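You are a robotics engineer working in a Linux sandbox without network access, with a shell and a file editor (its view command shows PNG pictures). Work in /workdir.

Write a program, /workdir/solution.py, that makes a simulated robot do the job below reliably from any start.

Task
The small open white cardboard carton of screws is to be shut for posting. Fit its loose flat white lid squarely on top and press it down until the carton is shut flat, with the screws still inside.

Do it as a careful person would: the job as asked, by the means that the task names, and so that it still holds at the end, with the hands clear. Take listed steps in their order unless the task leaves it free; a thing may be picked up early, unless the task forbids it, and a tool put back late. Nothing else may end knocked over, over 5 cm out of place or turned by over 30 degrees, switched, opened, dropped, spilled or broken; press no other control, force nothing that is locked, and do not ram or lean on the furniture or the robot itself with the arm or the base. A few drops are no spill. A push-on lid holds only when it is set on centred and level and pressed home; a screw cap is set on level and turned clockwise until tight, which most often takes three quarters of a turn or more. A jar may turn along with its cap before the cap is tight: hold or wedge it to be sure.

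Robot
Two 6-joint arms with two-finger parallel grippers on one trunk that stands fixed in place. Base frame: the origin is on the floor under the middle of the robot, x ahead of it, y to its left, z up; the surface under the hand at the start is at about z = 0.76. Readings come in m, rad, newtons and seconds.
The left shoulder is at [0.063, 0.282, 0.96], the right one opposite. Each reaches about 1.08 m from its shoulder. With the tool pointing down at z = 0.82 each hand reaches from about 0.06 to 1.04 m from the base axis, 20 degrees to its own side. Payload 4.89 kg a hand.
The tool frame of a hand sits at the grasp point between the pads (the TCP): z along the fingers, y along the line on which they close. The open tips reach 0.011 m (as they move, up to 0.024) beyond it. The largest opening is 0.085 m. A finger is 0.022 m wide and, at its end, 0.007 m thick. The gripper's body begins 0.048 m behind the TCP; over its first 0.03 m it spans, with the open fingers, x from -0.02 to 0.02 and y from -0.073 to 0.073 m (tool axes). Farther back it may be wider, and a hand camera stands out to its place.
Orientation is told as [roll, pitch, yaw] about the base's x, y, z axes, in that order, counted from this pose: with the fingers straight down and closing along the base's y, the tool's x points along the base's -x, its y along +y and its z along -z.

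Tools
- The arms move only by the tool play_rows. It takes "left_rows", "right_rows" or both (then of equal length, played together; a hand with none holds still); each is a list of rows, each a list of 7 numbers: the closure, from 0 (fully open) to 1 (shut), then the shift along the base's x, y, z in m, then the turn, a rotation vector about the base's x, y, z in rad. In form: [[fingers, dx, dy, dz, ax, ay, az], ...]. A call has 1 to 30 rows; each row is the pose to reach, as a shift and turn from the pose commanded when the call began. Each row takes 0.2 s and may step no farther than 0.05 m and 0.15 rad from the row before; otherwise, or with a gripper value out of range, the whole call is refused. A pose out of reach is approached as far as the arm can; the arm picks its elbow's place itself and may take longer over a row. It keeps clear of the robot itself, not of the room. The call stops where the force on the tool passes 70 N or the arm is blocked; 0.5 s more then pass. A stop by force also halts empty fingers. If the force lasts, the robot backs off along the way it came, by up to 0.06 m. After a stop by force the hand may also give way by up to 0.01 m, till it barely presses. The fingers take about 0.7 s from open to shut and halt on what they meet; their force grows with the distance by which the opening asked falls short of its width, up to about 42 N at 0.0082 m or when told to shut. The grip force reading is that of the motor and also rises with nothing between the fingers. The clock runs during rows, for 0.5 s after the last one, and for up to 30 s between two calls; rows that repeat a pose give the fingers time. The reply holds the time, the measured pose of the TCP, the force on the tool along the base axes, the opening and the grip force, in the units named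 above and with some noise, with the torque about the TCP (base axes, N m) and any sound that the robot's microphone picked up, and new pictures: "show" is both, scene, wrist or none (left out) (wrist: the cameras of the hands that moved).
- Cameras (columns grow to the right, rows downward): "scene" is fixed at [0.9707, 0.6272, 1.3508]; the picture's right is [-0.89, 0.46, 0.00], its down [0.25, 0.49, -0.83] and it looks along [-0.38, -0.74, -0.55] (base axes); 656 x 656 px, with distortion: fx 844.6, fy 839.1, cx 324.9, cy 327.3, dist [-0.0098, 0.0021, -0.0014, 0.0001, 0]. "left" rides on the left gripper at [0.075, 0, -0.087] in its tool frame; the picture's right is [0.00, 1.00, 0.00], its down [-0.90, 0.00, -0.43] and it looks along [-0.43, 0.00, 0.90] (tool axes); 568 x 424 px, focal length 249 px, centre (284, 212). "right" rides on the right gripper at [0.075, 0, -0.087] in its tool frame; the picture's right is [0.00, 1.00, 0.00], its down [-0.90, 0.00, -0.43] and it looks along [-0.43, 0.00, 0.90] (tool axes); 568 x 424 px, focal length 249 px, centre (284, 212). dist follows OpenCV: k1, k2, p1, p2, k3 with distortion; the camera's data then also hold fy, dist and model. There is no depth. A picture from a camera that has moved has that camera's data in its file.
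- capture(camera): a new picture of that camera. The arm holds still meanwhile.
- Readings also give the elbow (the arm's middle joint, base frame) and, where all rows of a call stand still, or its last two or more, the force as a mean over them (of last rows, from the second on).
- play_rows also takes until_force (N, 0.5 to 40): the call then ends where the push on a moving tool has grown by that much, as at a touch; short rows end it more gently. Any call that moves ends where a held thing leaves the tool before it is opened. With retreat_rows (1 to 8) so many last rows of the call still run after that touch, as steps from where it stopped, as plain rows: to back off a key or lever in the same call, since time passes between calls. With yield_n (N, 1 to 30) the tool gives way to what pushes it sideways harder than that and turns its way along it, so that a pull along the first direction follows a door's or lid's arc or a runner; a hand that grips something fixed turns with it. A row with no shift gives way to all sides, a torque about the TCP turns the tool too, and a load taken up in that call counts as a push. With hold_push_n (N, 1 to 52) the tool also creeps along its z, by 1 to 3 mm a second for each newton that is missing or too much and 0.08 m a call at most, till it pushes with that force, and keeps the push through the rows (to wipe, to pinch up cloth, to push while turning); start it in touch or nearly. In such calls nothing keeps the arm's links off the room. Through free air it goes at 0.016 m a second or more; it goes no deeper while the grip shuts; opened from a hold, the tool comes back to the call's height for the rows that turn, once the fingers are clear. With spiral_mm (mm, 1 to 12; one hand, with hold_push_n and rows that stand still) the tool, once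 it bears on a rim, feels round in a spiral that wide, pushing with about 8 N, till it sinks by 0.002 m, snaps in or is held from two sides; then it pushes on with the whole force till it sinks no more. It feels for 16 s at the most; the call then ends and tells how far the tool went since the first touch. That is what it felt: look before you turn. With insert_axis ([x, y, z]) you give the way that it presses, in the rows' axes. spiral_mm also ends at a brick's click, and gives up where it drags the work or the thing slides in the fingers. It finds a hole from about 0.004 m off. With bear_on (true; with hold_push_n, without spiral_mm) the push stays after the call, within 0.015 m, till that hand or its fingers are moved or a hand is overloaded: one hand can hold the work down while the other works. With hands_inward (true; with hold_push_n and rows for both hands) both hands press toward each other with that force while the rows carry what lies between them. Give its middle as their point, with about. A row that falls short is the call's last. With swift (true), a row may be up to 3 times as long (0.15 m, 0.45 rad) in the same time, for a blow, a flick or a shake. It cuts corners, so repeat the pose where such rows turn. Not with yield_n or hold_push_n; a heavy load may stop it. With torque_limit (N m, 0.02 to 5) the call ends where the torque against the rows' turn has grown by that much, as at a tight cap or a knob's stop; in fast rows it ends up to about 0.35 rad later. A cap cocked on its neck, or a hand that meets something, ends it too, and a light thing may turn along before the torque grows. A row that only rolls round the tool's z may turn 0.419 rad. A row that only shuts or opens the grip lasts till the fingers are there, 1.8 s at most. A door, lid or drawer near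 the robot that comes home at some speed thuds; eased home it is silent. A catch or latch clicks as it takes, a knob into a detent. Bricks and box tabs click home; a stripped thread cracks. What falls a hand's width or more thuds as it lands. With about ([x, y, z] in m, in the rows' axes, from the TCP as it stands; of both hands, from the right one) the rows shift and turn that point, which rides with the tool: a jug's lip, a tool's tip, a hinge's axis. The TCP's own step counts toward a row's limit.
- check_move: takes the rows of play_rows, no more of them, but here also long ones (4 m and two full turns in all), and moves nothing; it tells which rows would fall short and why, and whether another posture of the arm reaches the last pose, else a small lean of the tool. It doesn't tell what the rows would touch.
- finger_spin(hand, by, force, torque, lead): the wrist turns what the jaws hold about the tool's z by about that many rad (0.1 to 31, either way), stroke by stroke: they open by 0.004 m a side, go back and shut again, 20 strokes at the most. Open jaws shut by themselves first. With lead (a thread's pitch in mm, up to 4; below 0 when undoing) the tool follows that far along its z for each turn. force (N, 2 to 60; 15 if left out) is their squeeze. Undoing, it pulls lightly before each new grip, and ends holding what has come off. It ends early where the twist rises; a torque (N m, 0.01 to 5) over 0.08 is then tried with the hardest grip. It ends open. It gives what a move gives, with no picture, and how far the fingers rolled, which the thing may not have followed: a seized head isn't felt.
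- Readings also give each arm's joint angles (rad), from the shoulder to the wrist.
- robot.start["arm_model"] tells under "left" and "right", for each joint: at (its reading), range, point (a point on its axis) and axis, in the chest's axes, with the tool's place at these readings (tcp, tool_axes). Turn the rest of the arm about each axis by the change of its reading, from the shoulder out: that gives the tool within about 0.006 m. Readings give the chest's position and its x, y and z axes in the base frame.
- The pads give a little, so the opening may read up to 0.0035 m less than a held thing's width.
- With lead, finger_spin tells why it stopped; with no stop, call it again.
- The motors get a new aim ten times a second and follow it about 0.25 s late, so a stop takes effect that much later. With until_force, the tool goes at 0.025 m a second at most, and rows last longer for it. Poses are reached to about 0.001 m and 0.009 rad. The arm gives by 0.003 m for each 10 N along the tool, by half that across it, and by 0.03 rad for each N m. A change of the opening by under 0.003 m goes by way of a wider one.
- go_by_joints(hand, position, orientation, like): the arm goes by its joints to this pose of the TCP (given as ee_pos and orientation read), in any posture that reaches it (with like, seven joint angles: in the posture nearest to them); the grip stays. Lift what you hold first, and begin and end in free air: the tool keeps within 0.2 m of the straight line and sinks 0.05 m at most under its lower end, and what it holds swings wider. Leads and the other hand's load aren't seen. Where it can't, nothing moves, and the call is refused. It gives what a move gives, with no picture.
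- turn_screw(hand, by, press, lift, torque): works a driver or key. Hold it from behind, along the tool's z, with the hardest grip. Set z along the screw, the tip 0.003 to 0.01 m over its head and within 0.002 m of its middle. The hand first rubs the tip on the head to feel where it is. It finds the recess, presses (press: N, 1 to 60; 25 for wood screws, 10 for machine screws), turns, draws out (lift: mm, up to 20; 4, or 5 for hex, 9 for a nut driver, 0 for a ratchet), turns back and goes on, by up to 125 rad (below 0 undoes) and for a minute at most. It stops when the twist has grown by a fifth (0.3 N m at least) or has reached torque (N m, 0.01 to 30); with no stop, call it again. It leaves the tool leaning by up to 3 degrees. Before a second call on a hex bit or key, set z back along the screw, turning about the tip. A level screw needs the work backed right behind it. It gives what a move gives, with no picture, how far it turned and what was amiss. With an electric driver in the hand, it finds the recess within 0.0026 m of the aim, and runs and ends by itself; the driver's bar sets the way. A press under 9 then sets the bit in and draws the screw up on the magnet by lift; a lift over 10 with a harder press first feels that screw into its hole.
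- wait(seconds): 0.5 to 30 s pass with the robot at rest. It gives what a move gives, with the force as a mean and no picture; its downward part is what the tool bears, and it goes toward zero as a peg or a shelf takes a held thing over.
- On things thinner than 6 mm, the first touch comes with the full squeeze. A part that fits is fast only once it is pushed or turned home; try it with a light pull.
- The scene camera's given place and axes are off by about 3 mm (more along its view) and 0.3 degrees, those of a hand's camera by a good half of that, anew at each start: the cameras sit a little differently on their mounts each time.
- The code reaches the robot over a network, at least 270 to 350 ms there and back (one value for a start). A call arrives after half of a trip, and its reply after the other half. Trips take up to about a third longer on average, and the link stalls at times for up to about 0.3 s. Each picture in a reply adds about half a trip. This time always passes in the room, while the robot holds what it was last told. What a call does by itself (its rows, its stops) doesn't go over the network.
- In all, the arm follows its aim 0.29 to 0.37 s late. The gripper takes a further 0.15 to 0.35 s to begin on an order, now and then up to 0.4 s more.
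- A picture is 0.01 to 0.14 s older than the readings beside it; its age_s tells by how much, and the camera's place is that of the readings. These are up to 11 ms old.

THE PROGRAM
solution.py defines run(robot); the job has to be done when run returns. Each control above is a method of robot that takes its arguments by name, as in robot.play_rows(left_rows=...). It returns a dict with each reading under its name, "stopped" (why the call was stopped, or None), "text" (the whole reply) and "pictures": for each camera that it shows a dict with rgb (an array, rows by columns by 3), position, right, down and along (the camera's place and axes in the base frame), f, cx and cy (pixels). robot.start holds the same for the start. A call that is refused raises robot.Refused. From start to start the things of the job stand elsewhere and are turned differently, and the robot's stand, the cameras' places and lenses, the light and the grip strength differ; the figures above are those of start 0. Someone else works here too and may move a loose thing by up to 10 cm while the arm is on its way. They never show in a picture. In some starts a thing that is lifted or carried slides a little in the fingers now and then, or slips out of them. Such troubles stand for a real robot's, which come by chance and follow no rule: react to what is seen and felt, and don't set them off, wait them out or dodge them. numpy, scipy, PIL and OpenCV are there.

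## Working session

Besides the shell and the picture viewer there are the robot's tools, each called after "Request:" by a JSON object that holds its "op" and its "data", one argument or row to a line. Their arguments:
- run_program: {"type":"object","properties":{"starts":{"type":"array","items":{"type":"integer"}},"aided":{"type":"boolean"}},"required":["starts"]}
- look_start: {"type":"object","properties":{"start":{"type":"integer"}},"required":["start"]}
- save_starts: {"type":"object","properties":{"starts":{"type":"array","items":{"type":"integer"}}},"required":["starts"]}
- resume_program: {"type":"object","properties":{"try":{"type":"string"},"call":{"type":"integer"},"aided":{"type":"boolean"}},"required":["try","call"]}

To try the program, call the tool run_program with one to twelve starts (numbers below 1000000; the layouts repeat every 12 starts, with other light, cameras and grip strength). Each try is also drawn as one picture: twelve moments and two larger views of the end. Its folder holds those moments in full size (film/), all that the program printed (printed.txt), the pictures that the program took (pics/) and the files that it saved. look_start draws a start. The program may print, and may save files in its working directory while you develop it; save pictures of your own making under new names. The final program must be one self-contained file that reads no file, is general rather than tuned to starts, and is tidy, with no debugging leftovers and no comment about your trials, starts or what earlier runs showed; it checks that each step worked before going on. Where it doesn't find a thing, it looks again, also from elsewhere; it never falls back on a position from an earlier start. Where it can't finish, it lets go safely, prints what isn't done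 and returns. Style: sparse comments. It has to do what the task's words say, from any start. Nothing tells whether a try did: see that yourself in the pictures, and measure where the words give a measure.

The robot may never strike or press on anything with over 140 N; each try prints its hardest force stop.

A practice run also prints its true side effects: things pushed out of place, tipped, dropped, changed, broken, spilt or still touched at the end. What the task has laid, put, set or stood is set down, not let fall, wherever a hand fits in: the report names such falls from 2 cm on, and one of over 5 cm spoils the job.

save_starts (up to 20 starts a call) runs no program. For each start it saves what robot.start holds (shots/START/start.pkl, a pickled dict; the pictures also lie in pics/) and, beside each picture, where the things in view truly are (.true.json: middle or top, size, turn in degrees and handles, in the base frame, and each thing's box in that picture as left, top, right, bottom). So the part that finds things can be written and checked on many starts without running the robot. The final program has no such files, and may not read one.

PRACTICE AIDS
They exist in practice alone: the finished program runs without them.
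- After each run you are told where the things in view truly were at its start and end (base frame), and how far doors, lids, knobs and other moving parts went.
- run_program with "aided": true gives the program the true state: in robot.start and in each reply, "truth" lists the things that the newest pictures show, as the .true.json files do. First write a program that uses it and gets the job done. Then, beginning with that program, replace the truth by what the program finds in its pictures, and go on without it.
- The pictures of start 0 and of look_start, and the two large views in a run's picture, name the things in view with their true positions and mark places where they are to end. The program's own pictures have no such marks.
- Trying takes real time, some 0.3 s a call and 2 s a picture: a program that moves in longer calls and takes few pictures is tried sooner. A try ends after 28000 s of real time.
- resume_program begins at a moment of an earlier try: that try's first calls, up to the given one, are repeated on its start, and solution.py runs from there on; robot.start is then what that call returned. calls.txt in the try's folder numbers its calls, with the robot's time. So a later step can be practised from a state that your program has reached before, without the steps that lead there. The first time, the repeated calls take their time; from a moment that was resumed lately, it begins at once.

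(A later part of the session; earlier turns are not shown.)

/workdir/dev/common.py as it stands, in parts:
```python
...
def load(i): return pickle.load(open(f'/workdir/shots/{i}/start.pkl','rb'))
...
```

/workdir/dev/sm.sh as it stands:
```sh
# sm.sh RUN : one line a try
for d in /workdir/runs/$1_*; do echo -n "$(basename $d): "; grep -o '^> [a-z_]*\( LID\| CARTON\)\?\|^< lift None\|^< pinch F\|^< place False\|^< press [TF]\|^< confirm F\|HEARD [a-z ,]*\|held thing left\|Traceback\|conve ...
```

Request:
{"op": "run_program", "data": {
  "starts": [120,121,122,123,124,125,126,127,128,129,130,131],
  "aided": true
}}

```text
start 120: the program ran to its end; ended at 198 s after 101 calls; force stops 0; side effects: none; picture: runs/017_start120/film.png
truly, at the start (base frame, m): small screw carton middle [0.877, 0.076, 0.768], turned -89.0 degrees; laptop middle [0.633, -0.234, 0.78], turned -96.0 degrees; memory module middle [0.604, -0.241, 0.786], turned -96.0 degrees; memory module middle [0.594, -0.24, 0.782], turned -96.0 degrees; mouse main button middle [0.792, -0.349, 0.779], slid to -0.0 (shut 0.0, open 0.001); laptop lid middle [0.634, -0.234, 0.764], turned to -0.0 degrees (shut 0.0, open 130.0); mouse wheel middle [0.804, -0.353, 0.776], turned to 0.0 degrees (shut 0.0, open 360.0); mouse menu button middle [0.817, -0.354, 0.779], slid to -0.0 (shut 0.0, open 0.001); computer mouse middle [0.799, -0.378, 0.774], turned -102.0 degrees; blue power board middle [0.83, 0.22, 0.779], turned -90.0 degrees; board holder middle [0.83, 0.22, 0.77], turned -90.0 degrees; rechargeable cell middle [0.828, 0.431, 0.767], turned -113.0 degrees; iron cord middle [0.87, 0.345, 0.771]; dust brush middle [0.774, 0.158, 0.765], turned 90.0 degrees; rechargeable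 cell middle [0.816, 0.464, 0.767], turned -82.0 degrees; drive caddy middle [0.717, -0.144, 0.785], turned -96.0 degrees
truly, at the end (base frame, m): small screw carton middle [0.838, 0.006, 0.768], turned -88.0 degrees; memory module middle [0.604, -0.241, 0.786], turned -96.0 degrees; memory module middle [0.594, -0.24, 0.782], turned -96.0 degrees; laptop middle [0.633, -0.234, 0.78], turned -96.0 degrees; solder reel middle [0.7, 0.563, 0.793], turned -90.0 degrees; laptop lid middle [0.634, -0.234, 0.764], turned to -0.0 degrees (shut 0.0, open 130.0); laptop battery middle [0.575, -0.65, 0.768], turned -82.0 degrees; first network plug middle [0.717, -0.57, 0.765], turned -90.0 degrees; mouse main button middle [0.792, -0.349, 0.779], slid to -0.0 (shut 0.0, open 0.001); second network plug middle [0.717, -0.61, 0.765], turned -90.0 degrees; computer mouse middle [0.799, -0.378, 0.774], turned -102.0 degrees; blue memory bundle middle [0.806, -0.489, 0.785], turned -114.0 degrees; mouse wheel middle [0.804, -0.353, 0.776], turned to 0.0 degrees (shut 0.0, open 360.0); mouse menu button middle [0.817, -0.354, 0.779], slid to -0.0 (shut 0.0, open 0.001); laptop fan wheel middle [0.599, -0.105, 0.785], turned to 0.0 degrees (shut 0.0, open 360.0); rechargeable cell middle [0.816, 0.464, 0.767], turned -82.0 degrees
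truly, parts that move: mouse main button slides from 0 (shut) to 1 (open) mm: -0 at the start, -0 to -0 on the way, -0 at the end; laptop lid turns from 0 (shut) to 130 (open) degrees: -0 at the start, -0 to -0 on the way, -0 at the end; mouse wheel turns from 0 (shut) to 360 (open) degrees: 0 at the start, 0 to 0 on the way, 0 at the end; mouse menu button slides from 0 (shut) to 1 (open) mm: -0 at the start, -0 to -0 on the way, -0 at the end; laptop fan wheel turns from 0 (shut) to 360 (open) degrees: 0 at the start, 0 to 0 on the way, 0 at the end; cable test key slides from 0 (shut) to 2 (open) mm: -0 at the start, -0 to -0 on the way, -0 at the end; monitor panel turns from 0 (shut) to 15 (open) degrees: -0 at the start, -0 to -0 on the way, -0 at the end; caddy screw turns from 0 (shut) to 720 (open) degrees: 0 at the start, 0 to 0 on the way, 0 at the end

start 121: the program ran to its end; ended at 215 s after 89 calls; force stops 0; side effects: none; picture: runs/017_start121/film.png
truly, at the start (base frame, m): small screw carton middle [1.038, 0.028, 0.768], turned -3.0 degrees; memory module middle [0.604, -0.191, 0.786], turned -96.0 degrees; memory module middle [0.594, -0.19, 0.782], turned -96.0 degrees; laptop middle [0.633, -0.184, 0.78], turned -96.0 degrees; blue power board middle [0.83, 0.27, 0.779], turned -90.0 degrees; dust brush middle [0.774, 0.208, 0.765], turned 90.0 degrees; board holder middle [0.83, 0.27, 0.77], turned -90.0 degrees; laptop lid middle [0.634, -0.184, 0.764], turned to -0.0 degrees (shut 0.0, open 130.0); iron cord middle [0.87, 0.395, 0.771]; laptop fan wheel middle [0.599, -0.055, 0.785], turned to 0.0 degrees (shut 0.0, open 360.0); rechargeable cell middle [0.828, 0.481, 0.767], turned -113.0 degrees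; drive caddy middle [0.717, -0.094, 0.785], turned -96.0 degrees; battery lock slider middle [0.559, -0.031, 0.791], slid to 0.0 (shut 0.0, open 0.003); paste spreader middle [0.91, 0.33, 0.764], turned -82.0 degrees; rechargeable cell middle [0.816, 0.514, 0.767], turned -82.0 degrees; soldering iron middle [0.956, 0.44, 0.803], turned -90.0 degrees
truly, at the end (base frame, m): small screw carton middle [1.029, 0.028, 0.768], turned -3.0 degrees; laptop battery middle [0.575, -0.6, 0.768], turned -82.0 degrees; memory module middle [0.604, -0.191, 0.786], turned -96.0 degrees; memory module middle [0.594, -0.19, 0.782], turned -96.0 degrees; first network plug middle [0.717, -0.52, 0.765], turned -90.0 degrees; laptop middle [0.633, -0.184, 0.78], turned -96.0 degrees; second network plug middle [0.717, -0.56, 0.765], turned -90.0 degrees; laptop lid middle [0.634, -0.184, 0.764], turned to -0.0 degrees (shut 0.0, open 130.0); blue memory bundle middle [0.806, -0.439, 0.785], turned -114.0 degrees; mouse main button middle [0.792, -0.299, 0.779], slid to -0.0 (shut 0.0, open 0.001); computer mouse middle [0.799, -0.328, 0.774], turned -102.0 degrees; green memory bundle middle [0.82, -0.415, 0.77], turned -126.0 degrees; mouse wheel middle [0.804, -0.303, 0.776], turned to 0.0 degrees (shut 0.0, open 360.0); blue patch lead middle [0.776, -0.577, 0.763]; clear memory tray middle [0.822, -0.417, 0.768], turned -126.0 degrees; mouse menu button middle [0.817, -0.304, 0.779], slid to -0.0 (shut 0.0, open 0.001)
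truly, parts that move: laptop lid turns from 0 (shut) to 130 (open) degrees: -0 at the start, -0 to -0 on the way, -0 at the end; laptop fan wheel turns from 0 (shut) to 360 (open) degrees: 0 at the start, 0 to 0 on the way, 0 at the end; battery lock slider slides from 0 (shut) to 3 (open) mm: 0 at the start, 0 to 0 on the way, 0 at the end; mouse main button slides from 0 (shut) to 1 (open) mm: -0 at the start, -0 to -0 on the way, -0 at the end; mouse wheel turns from 0 (shut) to 360 (open) degrees: 0 at the start, 0 to 0 on the way, 0 at the end; mouse menu button slides from 0 (shut) to 1 (open) mm: -0 at the start, -0 to -0 on the way, -0 at the end; caddy screw turns from 0 (shut) to 720 (open) degrees: 0 at the start, 0 to 0 on the way, 0 at the end; caddy screw turns from 0 (shut) to 720 (open) degrees: 0 at the start, 0 to 0 on the way, 0 at the end

start 122: the program ran to its end; ended at 231 s after 110 calls; force stops 0; side effects: none; picture: runs/017_start122/film.png
truly, at the start (base frame, m): small screw carton middle [0.7, 0.095, 0.768], turned -10.0 degrees; memory module middle [0.554, -0.191, 0.786], turned -96.0 degrees; memory module middle [0.544, -0.19, 0.782], turned -96.0 degrees; laptop middle [0.583, -0.184, 0.78], turned -96.0 degrees; caddy screw middle [0.629, -0.149, 0.79], turned to 0.0 degrees (shut 0.0, open 720.0); laptop lid middle [0.584, -0.184, 0.764], turned to -0.0 degrees (shut 0.0, open 130.0); caddy screw middle [0.691, -0.156, 0.79], turned to 0.0 degrees (shut 0.0, open 720.0); dust brush middle [0.724, 0.208, 0.765], turned 90.0 degrees; drive caddy middle [0.667, -0.094, 0.785], turned -96.0 degrees; laptop fan wheel middle [0.549, -0.055, 0.785], turned to 0.0 degrees (shut 0.0, open 360.0); battery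 lock slider middle [0.509, -0.031, 0.791], slid to 0.0 (shut 0.0, open 0.003); blue power board middle [0.78, 0.27, 0.779], turned -90.0 degrees; board holder middle [0.78, 0.27, 0.77], turned -90.0 degrees; mouse main button middle [0.742, -0.299, 0.779], slid to -0.0 (shut 0.0, open 0.001); mouse menu button middle [0.767, -0.304, 0.779], slid to -0.0 (shut 0.0, open 0.001); computer mouse middle [0.749, -0.328, 0.774], turned -102.0 degrees
truly, at the end (base frame, m): small screw carton middle [0.701, 0.092, 0.768], turned -10.0 degrees; laptop battery middle [0.525, -0.6, 0.768], turned -82.0 degrees; first network plug middle [0.667, -0.52, 0.765], turned -90.0 degrees; memory module middle [0.554, -0.191, 0.786], turned -96.0 degrees; solder reel middle [0.65, 0.613, 0.793], turned -90.0 degrees; memory module middle [0.544, -0.19, 0.782], turned -96.0 degrees; laptop middle [0.583, -0.184, 0.78], turned -96.0 degrees; second network plug middle [0.667, -0.56, 0.765], turned -90.0 degrees; blue memory bundle middle [0.756, -0.439, 0.785], turned -114.0 degrees; laptop lid middle [0.584, -0.184, 0.764], turned to -0.0 degrees (shut 0.0, open 130.0); mouse main button middle [0.742, -0.299, 0.779], slid to -0.0 (shut 0.0, open 0.001); computer mouse middle [0.749, -0.328, 0.774], turned -102.0 degrees; caddy screw middle [0.629, -0.149, 0.79], turned to 0.0 degrees (shut 0.0, open 720.0); mouse menu button middle [0.767, -0.304, 0.779], slid to -0.0 (shut 0.0, open 0.001); blue patch lead middle [0.726, -0.577, 0.763]; dust brush middle [0.724, 0.208, 0.765], turned 90.0 degrees
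truly, parts that move: caddy screw turns from 0 (shut) to 720 (open) degrees: 0 at the start, 0 to 0 on the way, 0 at the end; laptop lid turns from 0 (shut) to 130 (open) degrees: -0 at the start, -0 to -0 on the way, -0 at the end; caddy screw turns from 0 (shut) to 720 (open) degrees: 0 at the start, 0 to 0 on the way, 0 at the end; laptop fan wheel turns from 0 (shut) to 360 (open) degrees: 0 at the start, 0 to 0 on the way, 0 at the end; battery lock slider slides from 0 (shut) to 3 (open) mm: 0 at the start, 0 to 0 on the way, 0 at the end; mouse main button slides from 0 (shut) to 1 (open) mm: -0 at the start, -0 to -0 on the way, -0 at the end; mouse menu button slides from 0 (shut) to 1 (open) mm: -0 at the start, -0 to -0 on the way, -0 at the end; caddy screw turns from 0 (shut) to 720 (open) degrees: 0 at the start, 0 to 0 on the way, 0 at the end

start 123: the program ran to its end; ended at 89 s after 41 calls; force stops 0; side effects: none; picture: runs/017_start123/film.png
truly, at the start (base frame, m): small screw carton middle [0.782, 0.068, 0.768], turned -172.0 degrees; memory module middle [0.554, -0.191, 0.786], turned -96.0 degrees; laptop middle [0.583, -0.184, 0.78], turned -96.0 degrees; memory module middle [0.544, -0.19, 0.782], turned -96.0 degrees; laptop lid middle [0.584, -0.184, 0.764], turned to -0.0 degrees (shut 0.0, open 130.0); dust brush middle [0.724, 0.208, 0.765], turned 90.0 degrees; battery lock slider middle [0.509, -0.031, 0.791], slid to 0.0 (shut 0.0, open 0.003); drive caddy middle [0.667, -0.094, 0.785], turned -96.0 degrees; mouse main button middle [0.742, -0.299, 0.779], slid to -0.0 (shut 0.0, open 0.001); laptop fan wheel middle [0.549, -0.055, 0.785], turned to 0.0 degrees (shut 0.0, open 360.0); blue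 power board middle [0.78, 0.27, 0.779], turned -90.0 degrees; board holder middle [0.78, 0.27, 0.77], turned -90.0 degrees; computer mouse middle [0.749, -0.328, 0.774], turned -102.0 degrees; mouse menu button middle [0.767, -0.304, 0.779], slid to -0.0 (shut 0.0, open 0.001); card reader middle [0.726, 0.01, 0.764], turned 77.0 degrees; blue memory bundle middle [0.756, -0.439, 0.785], turned -114.0 degrees
truly, at the end (base frame, m): small screw carton middle [0.783, 0.068, 0.768], turned -172.0 degrees; laptop battery middle [0.525, -0.6, 0.768], turned -82.0 degrees; first network plug middle [0.667, -0.52, 0.765], turned -90.0 degrees; memory module middle [0.554, -0.191, 0.786], turned -96.0 degrees; memory module middle [0.544, -0.19, 0.782], turned -96.0 degrees; laptop middle [0.583, -0.184, 0.78], turned -96.0 degrees; second network plug middle [0.667, -0.56, 0.765], turned -90.0 degrees; blue memory bundle middle [0.756, -0.439, 0.785], turned -114.0 degrees; laptop lid middle [0.584, -0.184, 0.764], turned to -0.0 degrees (shut 0.0, open 130.0); mouse main button middle [0.742, -0.299, 0.779], slid to -0.0 (shut 0.0, open 0.001); computer mouse middle [0.749, -0.328, 0.774], turned -102.0 degrees; mouse menu button middle [0.767, -0.304, 0.779], slid to -0.0 (shut 0.0, open 0.001); blue patch lead middle [0.726, -0.577, 0.763]; rechargeable cell middle [0.766, 0.514, 0.767], turned -82.0 degrees; rechargeable cell middle [0.778, 0.481, 0.767], turned -113.0 degrees; dust brush middle [0.724, 0.208, 0.765], turned 90.0 degrees
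truly, parts that move: laptop lid turns from 0 (shut) to 130 (open) degrees: -0 at the start, -0 to -0 on the way, -0 at the end; battery lock slider slides from 0 (shut) to 3 (open) mm: 0 at the start, 0 to 0 on the way, 0 at the end; mouse main button slides from 0 (shut) to 1 (open) mm: -0 at the start, -0 to -0 on the way, -0 at the end; laptop fan wheel turns from 0 (shut) to 360 (open) degrees: 0 at the start, 0 to 0 on the way, 0 at the end; mouse menu button slides from 0 (shut) to 1 (open) mm: -0 at the start, -0 to -0 on the way, -0 at the end; monitor panel turns from 0 (shut) to 15 (open) degrees: -0 at the start, -0 to -0 on the way, -0 at the end; caddy screw turns from 0 (shut) to 720 (open) degrees: 0 at the start, 0 to 0 on the way, 0 at the end; caddy screw turns from 0 (shut) to 720 (open) degrees: 0 at the start, 0 to 0 on the way, 0 at the end

start 124: the program ran to its end; ended at 202 s after 95 calls; force stops 0; side effects: none; picture: runs/017_start124/film.png
truly, at the start (base frame, m): small screw carton middle [0.671, 0.091, 0.768], turned 22.0 degrees; memory module middle [0.554, -0.191, 0.786], turned -96.0 degrees; laptop middle [0.583, -0.184, 0.78], turned -96.0 degrees; memory module middle [0.544, -0.19, 0.782], turned -96.0 degrees; laptop lid middle [0.584, -0.184, 0.764], turned to -0.0 degrees (shut 0.0, open 130.0); mouse main button middle [0.742, -0.299, 0.779], slid to -0.0 (shut 0.0, open 0.001); computer mouse middle [0.749, -0.328, 0.774], turned -102.0 degrees; mouse menu button middle [0.767, -0.304, 0.779], slid to -0.0 (shut 0.0, open 0.001); drive caddy middle [0.667, -0.094, 0.785], turned -96.0 degrees; dust brush middle [0.724, 0.208, 0.765], turned 90.0 degrees; blue memory bundle middle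 [0.756, -0.439, 0.785], turned -114.0 degrees; laptop fan wheel middle [0.549, -0.055, 0.785], turned to 0.0 degrees (shut 0.0, open 360.0); green memory bundle middle [0.77, -0.415, 0.77], turned -126.0 degrees; blue power board middle [0.78, 0.27, 0.779], turned -90.0 degrees; clear memory tray middle [0.772, -0.417, 0.768], turned -126.0 degrees; board holder middle [0.78, 0.27, 0.77], turned -90.0 degrees
truly, at the end (base frame, m): small screw carton middle [0.672, 0.091, 0.768], turned 22.0 degrees; laptop battery middle [0.525, -0.6, 0.768], turned -82.0 degrees; first network plug middle [0.667, -0.52, 0.765], turned -90.0 degrees; memory module middle [0.554, -0.191, 0.786], turned -96.0 degrees; solder reel middle [0.65, 0.613, 0.793], turned -90.0 degrees; memory module middle [0.544, -0.19, 0.782], turned -96.0 degrees; laptop middle [0.583, -0.184, 0.78], turned -96.0 degrees; second network plug middle [0.667, -0.56, 0.765], turned -90.0 degrees; blue memory bundle middle [0.756, -0.439, 0.785], turned -114.0 degrees; laptop lid middle [0.584, -0.184, 0.764], turned to -0.0 degrees (shut 0.0, open 130.0); mouse main button middle [0.742, -0.299, 0.779], slid to -0.0 (shut 0.0, open 0.001); computer mouse middle [0.749, -0.328, 0.774], turned -102.0 degrees; mouse menu button middle [0.767, -0.304, 0.779], slid to -0.0 (shut 0.0, open 0.001); blue patch lead middle [0.726, -0.577, 0.763]; rechargeable cell middle [0.766, 0.514, 0.767], turned -82.0 degrees; rechargeable cell middle [0.778, 0.481, 0.767], turned -113.0 degrees
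truly, parts that move: laptop lid turns from 0 (shut) to 130 (open) degrees: -0 at the start, -0 to -0 on the way, -0 at the end; mouse main button slides from 0 (shut) to 1 (open) mm: -0 at the start, -0 to -0 on the way, -0 at the end; mouse menu button slides from 0 (shut) to 1 (open) mm: -0 at the start, -0 to -0 on the way, -0 at the end; laptop fan wheel turns from 0 (shut) to 360 (open) degrees: 0 at the start, 0 to 0 on the way, 0 at the end; battery lock slider slides from 0 (shut) to 3 (open) mm: 0 at the start, 0 to 0 on the way, 0 at the end; cable test key slides from 0 (shut) to 2 (open) mm: -0 at the start, -0 to -0 on the way, -0 at the end; monitor panel turns from 0 (shut) to 15 (open) degrees: -0 at the start, -0 to -0 on the way, -0 at the end; caddy screw turns from 0 (shut) to 720 (open) degrees: 0 at the start, 0 to 0 on the way, 0 at the end

start 125: the program ran to its end; ended at 341 s after 156 calls; force stops 0; side effects: none; picture: runs/017_start125/film.png
truly, at the start (base frame, m): small screw carton middle [0.924, 0.168, 0.768], turned 107.0 degrees; memory module middle [0.604, -0.141, 0.786], turned -96.0 degrees; laptop middle [0.633, -0.134, 0.78], turned -96.0 degrees; memory module middle [0.594, -0.14, 0.782], turned -96.0 degrees; laptop lid middle [0.634, -0.134, 0.764], turned to -0.0 degrees (shut 0.0, open 130.0); drive caddy middle [0.717, -0.044, 0.785], turned -96.0 degrees; mouse main button middle [0.792, -0.249, 0.779], slid to -0.0 (shut 0.0, open 0.001); laptop fan wheel middle [0.599, -0.005, 0.785], turned to 0.0 degrees (shut 0.0, open 360.0); mouse menu button middle [0.817, -0.254, 0.779], slid to -0.0 (shut 0.0, open 0.001); computer mouse middle [0.799, -0.278, 0.774], turned -102.0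 degrees; battery lock slider middle [0.559, 0.019, 0.791], slid to 0.0 (shut 0.0, open 0.003); dust brush middle [0.774, 0.258, 0.765], turned 90.0 degrees; blue power board middle [0.83, 0.32, 0.779], turned -90.0 degrees; board holder middle [0.83, 0.32, 0.77], turned -90.0 degrees; blue memory bundle middle [0.806, -0.389, 0.785], turned -114.0 degrees; green memory bundle middle [0.82, -0.365, 0.77], turned -126.0 degrees
truly, at the end (base frame, m): small screw carton middle [0.923, 0.169, 0.768], turned 107.0 degrees; laptop battery middle [0.575, -0.55, 0.768], turned -82.0 degrees; first network plug middle [0.717, -0.47, 0.765], turned -90.0 degrees; second network plug middle [0.717, -0.51, 0.765], turned -90.0 degrees; memory module middle [0.604, -0.141, 0.786], turned -96.0 degrees; solder reel middle [0.7, 0.663, 0.793], turned -90.0 degrees; memory module middle [0.594, -0.14, 0.782], turned -96.0 degrees; blue memory bundle middle [0.806, -0.389, 0.785], turned -114.0 degrees; laptop middle [0.633, -0.134, 0.78], turned -96.0 degrees; blue patch lead middle [0.776, -0.527, 0.763]; dust brush middle [0.774, 0.258, 0.765], turned 90.0 degrees; laptop lid middle [0.634, -0.134, 0.764], turned to -0.0 degrees (shut 0.0, open 130.0); green memory bundle middle [0.82, -0.365, 0.77], turned -126.0 degrees; computer mouse middle [0.799, -0.278, 0.774], turned -102.0 degrees; clear memory tray middle [0.822, -0.367, 0.768], turned -126.0 degrees; mouse main button middle [0.792, -0.249, 0.779], slid to -0.0 (shut 0.0, open 0.001)
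truly, parts that move: laptop lid turns from 0 (shut) to 130 (open) degrees: -0 at the start, -0 to -0 on the way, -0 at the end; mouse main button slides from 0 (shut) to 1 (open) mm: -0 at the start, -0 to -0 on the way, -0 at the end; laptop fan wheel turns from 0 (shut) to 360 (open) degrees: 0 at the start, 0 to 0 on the way, 0 at the end; mouse menu button slides from 0 (shut) to 1 (open) mm: -0 at the start, -0 to -0 on the way, -0 at the end; battery lock slider slides from 0 (shut) to 3 (open) mm: 0 at the start, 0 to 0 on the way, 0 at the end; caddy screw turns from 0 (shut) to 720 (open) degrees: 0 at the start, 0 to 0 on the way, 0 at the end; caddy screw turns from 0 (shut) to 720 (open) degrees: 0 at the start, 0 to 0 on the way, 0 at the end; caddy screw turns from 0 (shut) to 720 (open) degrees: 0 at the start, 0 to 0 on the way, 0 at the end

start 126: the program ran to its end; ended at 166 s after 73 calls; force stops 0; side effects: none; picture: runs/017_start126/film.png
truly, at the start (base frame, m): small screw carton middle [0.871, 0.114, 0.768], turned 97.0 degrees; memory module middle [0.604, -0.191, 0.786], turned -96.0 degrees; memory module middle [0.594, -0.19, 0.782], turned -96.0 degrees; laptop middle [0.633, -0.184, 0.78], turned -96.0 degrees; laptop lid middle [0.634, -0.184, 0.764], turned to -0.0 degrees (shut 0.0, open 130.0); laptop fan wheel middle [0.599, -0.055, 0.785], turned to 0.0 degrees (shut 0.0, open 360.0); drive caddy middle [0.717, -0.094, 0.785], turned -96.0 degrees; battery lock slider middle [0.559, -0.031, 0.791], slid to 0.0 (shut 0.0, open 0.003); mouse main button middle [0.792, -0.299, 0.779], slid to -0.0 (shut 0.0, open 0.001); mouse wheel middle [0.804, -0.303, 0.776], turned to 0.0 degrees (shut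 0.0, open 360.0); mouse menu button middle [0.817, -0.304, 0.779], slid to -0.0 (shut 0.0, open 0.001); computer mouse middle [0.799, -0.328, 0.774], turned -102.0 degrees; card reader middle [0.776, 0.01, 0.764], turned 77.0 degrees; screw carton lid middle [0.84, -0.08, 0.761], turned -90.0 degrees; dust brush middle [0.774, 0.208, 0.765], turned 90.0 degrees; data cable plug middle [0.916, -0.175, 0.763], turned 87.0 degrees
truly, at the end (base frame, m): small screw carton middle [0.869, 0.113, 0.768], turned 97.0 degrees; laptop battery middle [0.575, -0.6, 0.768], turned -82.0 degrees; memory module middle [0.604, -0.191, 0.786], turned -96.0 degrees; memory module middle [0.594, -0.19, 0.782], turned -96.0 degrees; first network plug middle [0.717, -0.52, 0.765], turned -90.0 degrees; laptop middle [0.633, -0.184, 0.78], turned -96.0 degrees; solder reel middle [0.7, 0.613, 0.793], turned -90.0 degrees; second network plug middle [0.717, -0.56, 0.765], turned -90.0 degrees; laptop lid middle [0.634, -0.184, 0.764], turned to -0.0 degrees (shut 0.0, open 130.0); blue memory bundle middle [0.806, -0.439, 0.785], turned -114.0 degrees; mouse main button middle [0.792, -0.299, 0.779], slid to -0.0 (shut 0.0, open 0.001); computer mouse middle [0.799, -0.328, 0.774], turned -102.0 degrees; green memory bundle middle [0.82, -0.415, 0.77], turned -126.0 degrees; mouse wheel middle [0.804, -0.303, 0.776], turned to 0.0 degrees (shut 0.0, open 360.0); blue patch lead middle [0.776, -0.577, 0.763]; clear memory tray middle [0.822, -0.417, 0.768], turned -126.0 degrees
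truly, parts that move: laptop lid turns from 0 (shut) to 130 (open) degrees: -0 at the start, -0 to -0 on the way, -0 at the end; laptop fan wheel turns from 0 (shut) to 360 (open) degrees: 0 at the start, 0 to 0 on the way, 0 at the end; battery lock slider slides from 0 (shut) to 3 (open) mm: 0 at the start, 0 to 0 on the way, 0 at the end; mouse main button slides from 0 (shut) to 1 (open) mm: -0 at the start, -0 to -0 on the way, -0 at the end; mouse wheel turns from 0 (shut) to 360 (open) degrees: 0 at the start, 0 to 0 on the way, 0 at the end; mouse menu button slides from 0 (shut) to 1 (open) mm: -0 at the start, -0 to -0 on the way, -0 at the end; caddy screw turns from 0 (shut) to 720 (open) degrees: 0 at the start, 0 to 0 on the way, 0 at the end; caddy screw turns from 0 (shut) to 720 (open) degrees: 0 at the start, 0 to 0 on the way, 0 at the end

start 127: the program ran to its end; ended at 171 s after 72 calls; force stops 0; side effects: none; picture: runs/017_start127/film.png
truly, at the start (base frame, m): small screw carton middle [0.956, 0.036, 0.768], turned -88.0 degrees; blue power board middle [0.78, 0.27, 0.779], turned -90.0 degrees; board holder middle [0.78, 0.27, 0.77], turned -90.0 degrees; mouse main button middle [0.742, -0.299, 0.779], slid to -0.0 (shut 0.0, open 0.001); blue memory bundle middle [0.756, -0.438, 0.785], turned -114.0 degrees; computer mouse middle [0.749, -0.328, 0.774], turned -102.0 degrees; dust brush middle [0.724, 0.209, 0.765], turned 90.0 degrees; mouse wheel middle [0.754, -0.303, 0.776], turned to 0.0 degrees (shut 0.0, open 360.0); mouse menu button middle [0.767, -0.304, 0.779], slid to -0.0 (shut 0.0, open 0.001); green memory bundle middle [0.77, -0.415, 0.77], turned -126.0 degrees; clear memory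 tray middle [0.772, -0.417, 0.768], turned -126.0 degrees; laptop middle [0.583, -0.184, 0.78], turned -96.0 degrees; first network plug middle [0.667, -0.52, 0.765], turned -90.0 degrees; iron cord middle [0.82, 0.395, 0.771]; cable test key middle [0.812, -0.444, 0.785], slid to -0.0 (shut 0.0, open 0.002); paste spreader middle [0.86, 0.33, 0.764], turned -82.0 degrees
truly, at the end (base frame, m): small screw carton middle [0.956, 0.035, 0.768], turned -89.0 degrees; laptop battery middle [0.525, -0.6, 0.768], turned -82.0 degrees; first network plug middle [0.667, -0.52, 0.765], turned -90.0 degrees; solder reel middle [0.65, 0.614, 0.793], turned -90.0 degrees; memory module middle [0.554, -0.191, 0.786], turned -96.0 degrees; memory module middle [0.544, -0.19, 0.782], turned -96.0 degrees; laptop middle [0.583, -0.184, 0.78], turned -96.0 degrees; second network plug middle [0.667, -0.56, 0.765], turned -90.0 degrees; blue memory bundle middle [0.756, -0.438, 0.785], turned -114.0 degrees; laptop lid middle [0.584, -0.184, 0.764], turned to -0.0 degrees (shut 0.0, open 130.0); mouse main button middle [0.742, -0.299, 0.779], slid to -0.0 (shut 0.0, open 0.001); computer mouse middle [0.749, -0.328, 0.774], turned -102.0 degrees; green memory bundle middle [0.77, -0.415, 0.77], turned -126.0 degrees; mouse wheel middle [0.754, -0.303, 0.776], turned to 0.0 degrees (shut 0.0, open 360.0); clear memory tray middle [0.772, -0.417, 0.768], turned -126.0 degrees; mouse menu button middle [0.767, -0.304, 0.779], slid to -0.0 (shut 0.0, open 0.001)
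truly, parts that move: mouse main button slides from 0 (shut) to 1 (open) mm: -0 at the start, -0 to -0 on the way, -0 at the end; mouse wheel turns from 0 (shut) to 360 (open) degrees: 0 at the start, 0 to 0 on the way, 0 at the end; mouse menu button slides from 0 (shut) to 1 (open) mm: -0 at the start, -0 to -0 on the way, -0 at the end; cable test key slides from 0 (shut) to 2 (open) mm: -0 at the start, -0 to -0 on the way, -0 at the end; laptop lid turns from 0 (shut) to 130 (open) degrees: -0 at the start, -0 to -0 on the way, -0 at the end; monitor panel turns from 0 (shut) to 15 (open) degrees: -0 at the start, -0 to -0 on the way, -0 at the end; caddy screw turns from 0 (shut) to 720 (open) degrees: 0 at the start, 0 to 0 on the way, 0 at the end; caddy screw turns from 0 (shut) to 720 (open) degrees: 0 at the start, 0 to 0 on the way, 0 at the end

start 128: the program ran to its end; ended at 112 s after 56 calls; force stops 0; side effects: none; picture: runs/017_start128/film.png
truly, at the start (base frame, m): small screw carton middle [0.868, 0.042, 0.768], turned -140.0 degrees; blue memory bundle middle [0.806, -0.439, 0.785], turned -114.0 degrees; computer mouse middle [0.799, -0.328, 0.774], turned -102.0 degrees; mouse main button middle [0.792, -0.299, 0.779], slid to -0.0 (shut 0.0, open 0.001); green memory bundle middle [0.82, -0.415, 0.77], turned -126.0 degrees; first network plug middle [0.717, -0.52, 0.765], turned -90.0 degrees; mouse wheel middle [0.804, -0.303, 0.776], turned to 0.0 degrees (shut 0.0, open 360.0); clear memory tray middle [0.822, -0.417, 0.768], turned -126.0 degrees; mouse menu button middle [0.817, -0.304, 0.779], slid to -0.0 (shut 0.0, open 0.001); cable test key middle [0.862, -0.444, 0.785], slid to -0.0 (shut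 0.0, open 0.002); second network plug middle [0.717, -0.56, 0.765], turned -90.0 degrees; laptop middle [0.633, -0.184, 0.78], turned -96.0 degrees; cable tester middle [0.886, -0.437, 0.772], turned -136.0 degrees; red test lead middle [0.887, -0.496, 0.788]; dust brush middle [0.774, 0.208, 0.765], turned 90.0 degrees; blue patch lead middle [0.776, -0.577, 0.763]
truly, at the end (base frame, m): small screw carton middle [0.827, 0.006, 0.768], turned -139.0 degrees; laptop battery middle [0.575, -0.6, 0.768], turned -82.0 degrees; memory module middle [0.604, -0.191, 0.786], turned -96.0 degrees; memory module middle [0.594, -0.19, 0.782], turned -96.0 degrees; first network plug middle [0.717, -0.52, 0.765], turned -90.0 degrees; laptop middle [0.633, -0.184, 0.78], turned -96.0 degrees; solder reel middle [0.7, 0.613, 0.793], turned -90.0 degrees; second network plug middle [0.717, -0.56, 0.765], turned -90.0 degrees; laptop lid middle [0.634, -0.184, 0.764], turned to -0.0 degrees (shut 0.0, open 130.0); blue memory bundle middle [0.806, -0.439, 0.785], turned -114.0 degrees; mouse main button middle [0.792, -0.299, 0.779], slid to -0.0 (shut 0.0, open 0.001); computer mouse middle [0.799, -0.328, 0.774], turned -102.0 degrees; green memory bundle middle [0.82, -0.415, 0.77], turned -126.0 degrees; mouse wheel middle [0.804, -0.303, 0.776], turned to 0.0 degrees (shut 0.0, open 360.0); blue patch lead middle [0.776, -0.577, 0.763]; clear memory tray middle [0.822, -0.417, 0.768], turned -126.0 degrees
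truly, parts that move: mouse main button slides from 0 (shut) to 1 (open) mm: -0 at the start, -0 to -0 on the way, -0 at the end; mouse wheel turns from 0 (shut) to 360 (open) degrees: 0 at the start, 0 to 0 on the way, 0 at the end; mouse menu button slides from 0 (shut) to 1 (open) mm: -0 at the start, -0 to -0 on the way, -0 at the end; cable test key slides from 0 (shut) to 2 (open) mm: -0 at the start, -0 to -0 on the way, -0 at the end; caddy screw turns from 0 (shut) to 720 (open) degrees: 0 at the start, 0 to 0 on the way, 0 at the end; caddy screw turns from 0 (shut) to 720 (open) degrees: 0 at the start, 0 to 0 on the way, 0 at the end; caddy screw turns from 0 (shut) to 720 (open) degrees: 0 at the start, 0 to 0 on the way, 0 at the end; laptop lid turns from 0 (shut) to 130 (open) degrees: -0 at the start, -0 to -0 on the way, -0 at the end

start 129: the program ran to its end; ended at 258 s after 116 calls; force stops 0; side effects: none; picture: runs/017_start129/film.png
truly, at the start (base frame, m): small screw carton middle [0.85, 0.062, 0.768], turned -102.0 degrees; memory module middle [0.604, -0.191, 0.786], turned -96.0 degrees; memory module middle [0.594, -0.19, 0.782], turned -96.0 degrees; laptop middle [0.633, -0.184, 0.78], turned -96.0 degrees; dust brush middle [0.774, 0.208, 0.765], turned 90.0 degrees; laptop lid middle [0.634, -0.184, 0.764], turned to -0.0 degrees (shut 0.0, open 130.0); blue power board middle [0.83, 0.27, 0.779], turned -90.0 degrees; board holder middle [0.83, 0.27, 0.77], turned -90.0 degrees; laptop fan wheel middle [0.599, -0.055, 0.785], turned to 0.0 degrees (shut 0.0, open 360.0); battery lock slider middle [0.559, -0.031, 0.791], slid to 0.0 (shut 0.0, open 0.003); mouse main button middle [0.792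, -0.299, 0.779], slid to -0.0 (shut 0.0, open 0.001); drive caddy middle [0.717, -0.094, 0.785], turned -96.0 degrees; mouse wheel middle [0.804, -0.303, 0.776], turned to 0.0 degrees (shut 0.0, open 360.0); computer mouse middle [0.799, -0.328, 0.774], turned -102.0 degrees; mouse menu button middle [0.817, -0.304, 0.779], slid to -0.0 (shut 0.0, open 0.001); card reader middle [0.776, 0.01, 0.764], turned 77.0 degrees
truly, at the end (base frame, m): small screw carton middle [0.85, 0.062, 0.768], turned -102.0 degrees; laptop battery middle [0.575, -0.6, 0.768], turned -82.0 degrees; memory module middle [0.604, -0.191, 0.786], turned -96.0 degrees; memory module middle [0.594, -0.19, 0.782], turned -96.0 degrees; first network plug middle [0.717, -0.52, 0.765], turned -90.0 degrees; laptop middle [0.633, -0.184, 0.78], turned -96.0 degrees; second network plug middle [0.717, -0.56, 0.765], turned -90.0 degrees; laptop lid middle [0.634, -0.184, 0.764], turned to -0.0 degrees (shut 0.0, open 130.0); blue memory bundle middle [0.806, -0.439, 0.785], turned -114.0 degrees; mouse main button middle [0.792, -0.299, 0.779], slid to -0.0 (shut 0.0, open 0.001); computer mouse middle [0.799, -0.328, 0.774], turned -102.0 degrees; green memory bundle middle [0.82, -0.415, 0.77], turned -126.0 degrees; mouse wheel middle [0.804, -0.303, 0.776], turned to 0.0 degrees (shut 0.0, open 360.0); blue patch lead middle [0.776, -0.577, 0.763]; clear memory tray middle [0.822, -0.417, 0.768], turned -126.0 degrees; mouse menu button middle [0.817, -0.304, 0.779], slid to -0.0 (shut 0.0, open 0.001)
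truly, parts that move: laptop lid turns from 0 (shut) to 130 (open) degrees: -0 at the start, -0 to -0 on the way, -0 at the end; laptop fan wheel turns from 0 (shut) to 360 (open) degrees: 0 at the start, 0 to 0 on the way, 0 at the end; battery lock slider slides from 0 (shut) to 3 (open) mm: 0 at the start, 0 to 0 on the way, 0 at the end; mouse main button slides from 0 (shut) to 1 (open) mm: -0 at the start, -0 to -0 on the way, -0 at the end; mouse wheel turns from 0 (shut) to 360 (open) degrees: 0 at the start, 0 to 0 on the way, 0 at the end; mouse menu button slides from 0 (shut) to 1 (open) mm: -0 at the start, -0 to -0 on the way, -0 at the end; caddy screw turns from 0 (shut) to 720 (open) degrees: 0 at the start, 0 to 0 on the way, 0 at the end; caddy screw turns from 0 (shut) to 720 (open) degrees: 0 at the start, 0 to 0 on the way, 0 at the end

start 130: the program ran to its end; ended at 259 s after 112 calls; force stops 0; side effects: none; picture: runs/017_start130/film.png
truly, at the start (base frame, m): small screw carton middle [1.046, -0.029, 0.768], turned 174.0 degrees; dust brush middle [0.774, 0.208, 0.765], turned 90.0 degrees; blue power board middle [0.83, 0.27, 0.779], turned -90.0 degrees; board holder middle [0.83, 0.27, 0.77], turned -90.0 degrees; mouse main button middle [0.792, -0.299, 0.779], slid to -0.0 (shut 0.0, open 0.001); computer mouse middle [0.799, -0.328, 0.774], turned -102.0 degrees; mouse wheel middle [0.804, -0.303, 0.776], turned to 0.0 degrees (shut 0.0, open 360.0); mouse menu button middle [0.817, -0.304, 0.779], slid to -0.0 (shut 0.0, open 0.001); blue memory bundle middle [0.806, -0.439, 0.785], turned -114.0 degrees; laptop middle [0.633, -0.184, 0.78], turned -96.0 degrees; green memory bundle middle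 [0.82, -0.415, 0.77], turned -126.0 degrees; iron cord middle [0.87, 0.395, 0.771]; memory module middle [0.604, -0.191, 0.786], turned -96.0 degrees; clear memory tray middle [0.822, -0.417, 0.768], turned -126.0 degrees; paste spreader middle [0.91, 0.33, 0.764], turned -82.0 degrees; cross screwdriver middle [0.933, 0.26, 0.768], turned 82.0 degrees
truly, at the end (base frame, m): small screw carton middle [1.035, -0.028, 0.768], turned 174.0 degrees; laptop battery middle [0.575, -0.6, 0.768], turned -82.0 degrees; memory module middle [0.604, -0.191, 0.786], turned -96.0 degrees; memory module middle [0.594, -0.19, 0.782], turned -96.0 degrees; laptop middle [0.633, -0.184, 0.78], turned -96.0 degrees; first network plug middle [0.717, -0.52, 0.765], turned -90.0 degrees; second network plug middle [0.717, -0.56, 0.765], turned -90.0 degrees; laptop lid middle [0.634, -0.184, 0.764], turned to -0.0 degrees (shut 0.0, open 130.0); blue memory bundle middle [0.806, -0.439, 0.785], turned -114.0 degrees; mouse main button middle [0.792, -0.299, 0.779], slid to -0.0 (shut 0.0, open 0.001); computer mouse middle [0.799, -0.328, 0.774], turned -102.0 degrees; green memory bundle middle [0.82, -0.415, 0.77], turned -126.0 degrees; mouse wheel middle [0.804, -0.303, 0.776], turned to 0.0 degrees (shut 0.0, open 360.0); blue patch lead middle [0.776, -0.577, 0.763]; clear memory tray middle [0.822, -0.417, 0.768], turned -126.0 degrees; mouse menu button middle [0.817, -0.304, 0.779], slid to -0.0 (shut 0.0, open 0.001)
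truly, parts that move: mouse main button slides from 0 (shut) to 1 (open) mm: -0 at the start, -0 to -0 on the way, -0 at the end; mouse wheel turns from 0 (shut) to 360 (open) degrees: 0 at the start, 0 to 0 on the way, 0 at the end; mouse menu button slides from 0 (shut) to 1 (open) mm: -0 at the start, -0 to -0 on the way, -0 at the end; cable test key slides from 0 (shut) to 2 (open) mm: -0 at the start, -0 to -0 on the way, -0 at the end; laptop lid turns from 0 (shut) to 130 (open) degrees: -0 at the start, -0 to -0 on the way, -0 at the end; caddy screw turns from 0 (shut) to 720 (open) degrees: 0 at the start, 0 to 0 on the way, 0 at the end; caddy screw turns from 0 (shut) to 720 (open) degrees: 0 at the start, 0 to 0 on the way, 0 at the end; caddy screw turns from 0 (shut) to 720 (open) degrees: 0 at the start, 0 to 0 on the way, 0 at the end

start 131: the program ran to its end; ended at 211 s after 93 calls; force stops 0; side effects: none; picture: runs/017_start131/film.png
truly, at the start (base frame, m): small screw carton middle [0.989, 0.028, 0.768], turned 117.0 degrees; laptop middle [0.583, -0.184, 0.78], turned -96.0 degrees; mouse main button middle [0.742, -0.299, 0.779], slid to -0.0 (shut 0.0, open 0.001); memory module middle [0.554, -0.191, 0.786], turned -96.0 degrees; memory module middle [0.544, -0.19, 0.782], turned -96.0 degrees; computer mouse middle [0.749, -0.328, 0.774], turned -102.0 degrees; mouse wheel middle [0.754, -0.303, 0.776], turned to 0.0 degrees (shut 0.0, open 360.0); mouse menu button middle [0.767, -0.304, 0.779], slid to -0.0 (shut 0.0, open 0.001); laptop lid middle [0.584, -0.184, 0.764], turned to -0.0 degrees (shut 0.0, open 130.0); blue memory bundle middle [0.756, -0.439, 0.785], turned -114.0 degrees;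 green memory bundle middle [0.77, -0.415, 0.77], turned -126.0 degrees; clear memory tray middle [0.772, -0.417, 0.768], turned -126.0 degrees; first network plug middle [0.667, -0.52, 0.765], turned -90.0 degrees; dust brush middle [0.724, 0.208, 0.765], turned 90.0 degrees; cable test key middle [0.812, -0.444, 0.785], slid to -0.0 (shut 0.0, open 0.002); drive caddy middle [0.667, -0.094, 0.785], turned -96.0 degrees
truly, at the end (base frame, m): small screw carton middle [0.969, -0.02, 0.768], turned 115.0 degrees; laptop battery middle [0.525, -0.6, 0.768], turned -82.0 degrees; first network plug middle [0.667, -0.52, 0.765], turned -90.0 degrees; solder reel middle [0.65, 0.613, 0.793], turned -90.0 degrees; memory module middle [0.554, -0.191, 0.786], turned -96.0 degrees; memory module middle [0.544, -0.19, 0.782], turned -96.0 degrees; laptop middle [0.583, -0.184, 0.78], turned -96.0 degrees; second network plug middle [0.667, -0.56, 0.765], turned -90.0 degrees; blue memory bundle middle [0.756, -0.439, 0.785], turned -114.0 degrees; laptop lid middle [0.584, -0.184, 0.764], turned to -0.0 degrees (shut 0.0, open 130.0); mouse main button middle [0.742, -0.299, 0.779], slid to -0.0 (shut 0.0, open 0.001); computer mouse middle [0.749, -0.328, 0.774], turned -102.0 degrees; green memory bundle middle [0.77, -0.415, 0.77], turned -126.0 degrees; mouse wheel middle [0.754, -0.303, 0.776], turned to 0.0 degrees (shut 0.0, open 360.0); clear memory tray middle [0.772, -0.417, 0.768], turned -126.0 degrees; mouse menu button middle [0.767, -0.304, 0.779], slid to -0.0 (shut 0.0, open 0.001)
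truly, parts that move: mouse main button slides from 0 (shut) to 1 (open) mm: -0 at the start, -0 to -0 on the way, -0 at the end; mouse wheel turns from 0 (shut) to 360 (open) degrees: 0 at the start, 0 to 0 on the way, 0 at the end; mouse menu button slides from 0 (shut) to 1 (open) mm: -0 at the start, -0 to -0 on the way, -0 at the end; laptop lid turns from 0 (shut) to 130 (open) degrees: -0 at the start, -0 to -0 on the way, -0 at the end; cable test key slides from 0 (shut) to 2 (open) mm: -0 at the start, -0 to -0 on the way, -0 at the end; monitor panel turns from 0 (shut) to 15 (open) degrees: -0 at the start, -0 to -0 on the way, -0 at the end; caddy screw turns from 0 (shut) to 720 (open) degrees: 0 at the start, 0 to 0 on the way, 0 at the end; caddy screw turns from 0 (shut) to 720 (open) degrees: 0 at the start, 0 to 0 on the way, 0 at the end
```

```bash
cd /workdir/dev; bash sm.sh 017; cat > fin.py <<'E'
# fin.py RUN : last truth of lid vs carton, co-worker jumps
import sys,glob,pickle,numpy as np
for d in sorted(glob.glob(f'/workdir/runs/{sys.argv[1]}_*')):
    last={}; first={}
    for f in sorted(glob.glob(d+'/look*.pkl')):
        for t in pickle.load(open(f,'rb'))['truth'] or []:
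            if t['name'] in('small screw carton','screw carton lid'):
                last[t['name']]=t; first.setdefault(t['name'],t)
    c,l=last['small screw carton'],last['screw carton lid']
    print(d[14:],'lid-carton mm',np.round((np.array(l['centre'])-c['centre'])*1000),'dyaw',(l['yaw']-c['yaw']+90)%180-90,'first lid',first['screw carton lid']['centre'][:2],'first carton',first['small screw carton']['centre'][:2])
E
python3 fin.py 017
```

```text
017_start120: l l c ? fetch shift l c pinch lift place held thing left convey False place False lay_aside l c ? pinch lift held thing left lift None lay_aside l c ? pinch lift place held thing left l press HEARD snap press T put_back 
017_start121: l l c ? fetch shift l c pinch lift place l ? l press HEARD snap press T put_back shift l ? 
017_start122: l l c pinch lift held thing left lift None lay_aside l c pinch held thing left lift lift None lay_aside l c pinch lift held thing left lift None lay_aside l c pinch lift held thing left lift None lay_aside l c pinch lift place l press HEARD snap press T put_back 
017_start123: l l c pinch lift place l press HEARD snap press T put_back 
017_start124: l l c pinch lift held thing left lift None lay_aside l c pinch lift place held thing left convey False place False lay_aside l ? pinch lift lay_aside l c pinch lift place l press HEARD snap press T put_back 
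017_start125: l l c ? fetch shift held thing left convey False l c ? fetch shift l c pinch lift held thing left lift None lay_aside l c pinch lift place held thing left convey False place False lay_aside l c pinch lift held thing left lift None lay_aside l c pinch lift place l press HEARD snap press T put_back shift l ? 
017_start126: l l c ? fetch shift l c pinch lift place l press HEARD snap press T put_back shift l ? 
017_start127: l l c ? fetch shift l c pinch lift place l press HEARD snap press T put_back shift l ? 
017_start128: l l c ? fetch shift l c pinch lift place l press HEARD snap press T put_back 
017_start129: l l c ? fetch shift l c pinch lift place held thing left convey False place False lay_aside l ? l ? pinch lift lay_aside l c pinch lift place l press HEARD snap press T put_back shift l 
017_start130: l l c ? fetch shift l c ? fetch shift l c pinch lift place l press HEARD snap press T put_back shift held thing left l shift l ? 
017_start131: l l c ? fetch shift l c ? fetch shift l c pinch lift place l press HEARD snap press T put_back shift l ? 
017_start120 lid-carton mm [ 0. -2. 10.] dyaw 0.0 first lid [0.84, -0.13] first carton [0.877, 0.076]
017_start121 lid-carton mm [0. 0. 9.] dyaw 0.0 first lid [0.84, -0.08] first carton [1.038, 0.028]
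017_start122 lid-carton mm [ 0.  0. 10.] dyaw 0.0 first lid [0.79, -0.08] first carton [0.7, 0.095]
017_start123 lid-carton mm [ 0.  0. 10.] dyaw 0.0 first lid [0.79, -0.08] first carton [0.782, 0.068]
017_start124 lid-carton mm [ 1.  1. 10.] dyaw 0.0 first lid [0.79, -0.08] first carton [0.671, 0.091]
017_start125 lid-carton mm [0. 0. 9.] dyaw -1.0 first lid [0.84, -0.03] first carton [0.924, 0.168]
017_start126 lid-carton mm [0. 0. 9.] dyaw 0.0 first lid [0.84, -0.08] first carton [0.871, 0.114]
017_start127 lid-carton mm [0. 0. 9.] dyaw 0.0 first lid [0.79, -0.08] first carton [0.956, 0.036]
017_start128 lid-carton mm [ 0.  0. 10.] dyaw 0.0 first lid [0.84, -0.08] first carton [0.868, 0.042]
017_start129 lid-carton mm [0. 0. 9.] dyaw 0.0 first lid [0.84, -0.08] first carton [0.85, 0.062]
017_start130 lid-carton mm [0. 0. 9.] dyaw 0.0 first lid [0.84, -0.08] first carton [1.046, -0.029]
017_start131 lid-carton mm [0. 0. 9.] dyaw 0.0 first lid [0.79, -0.08] first carton [0.989, 0.028]
```

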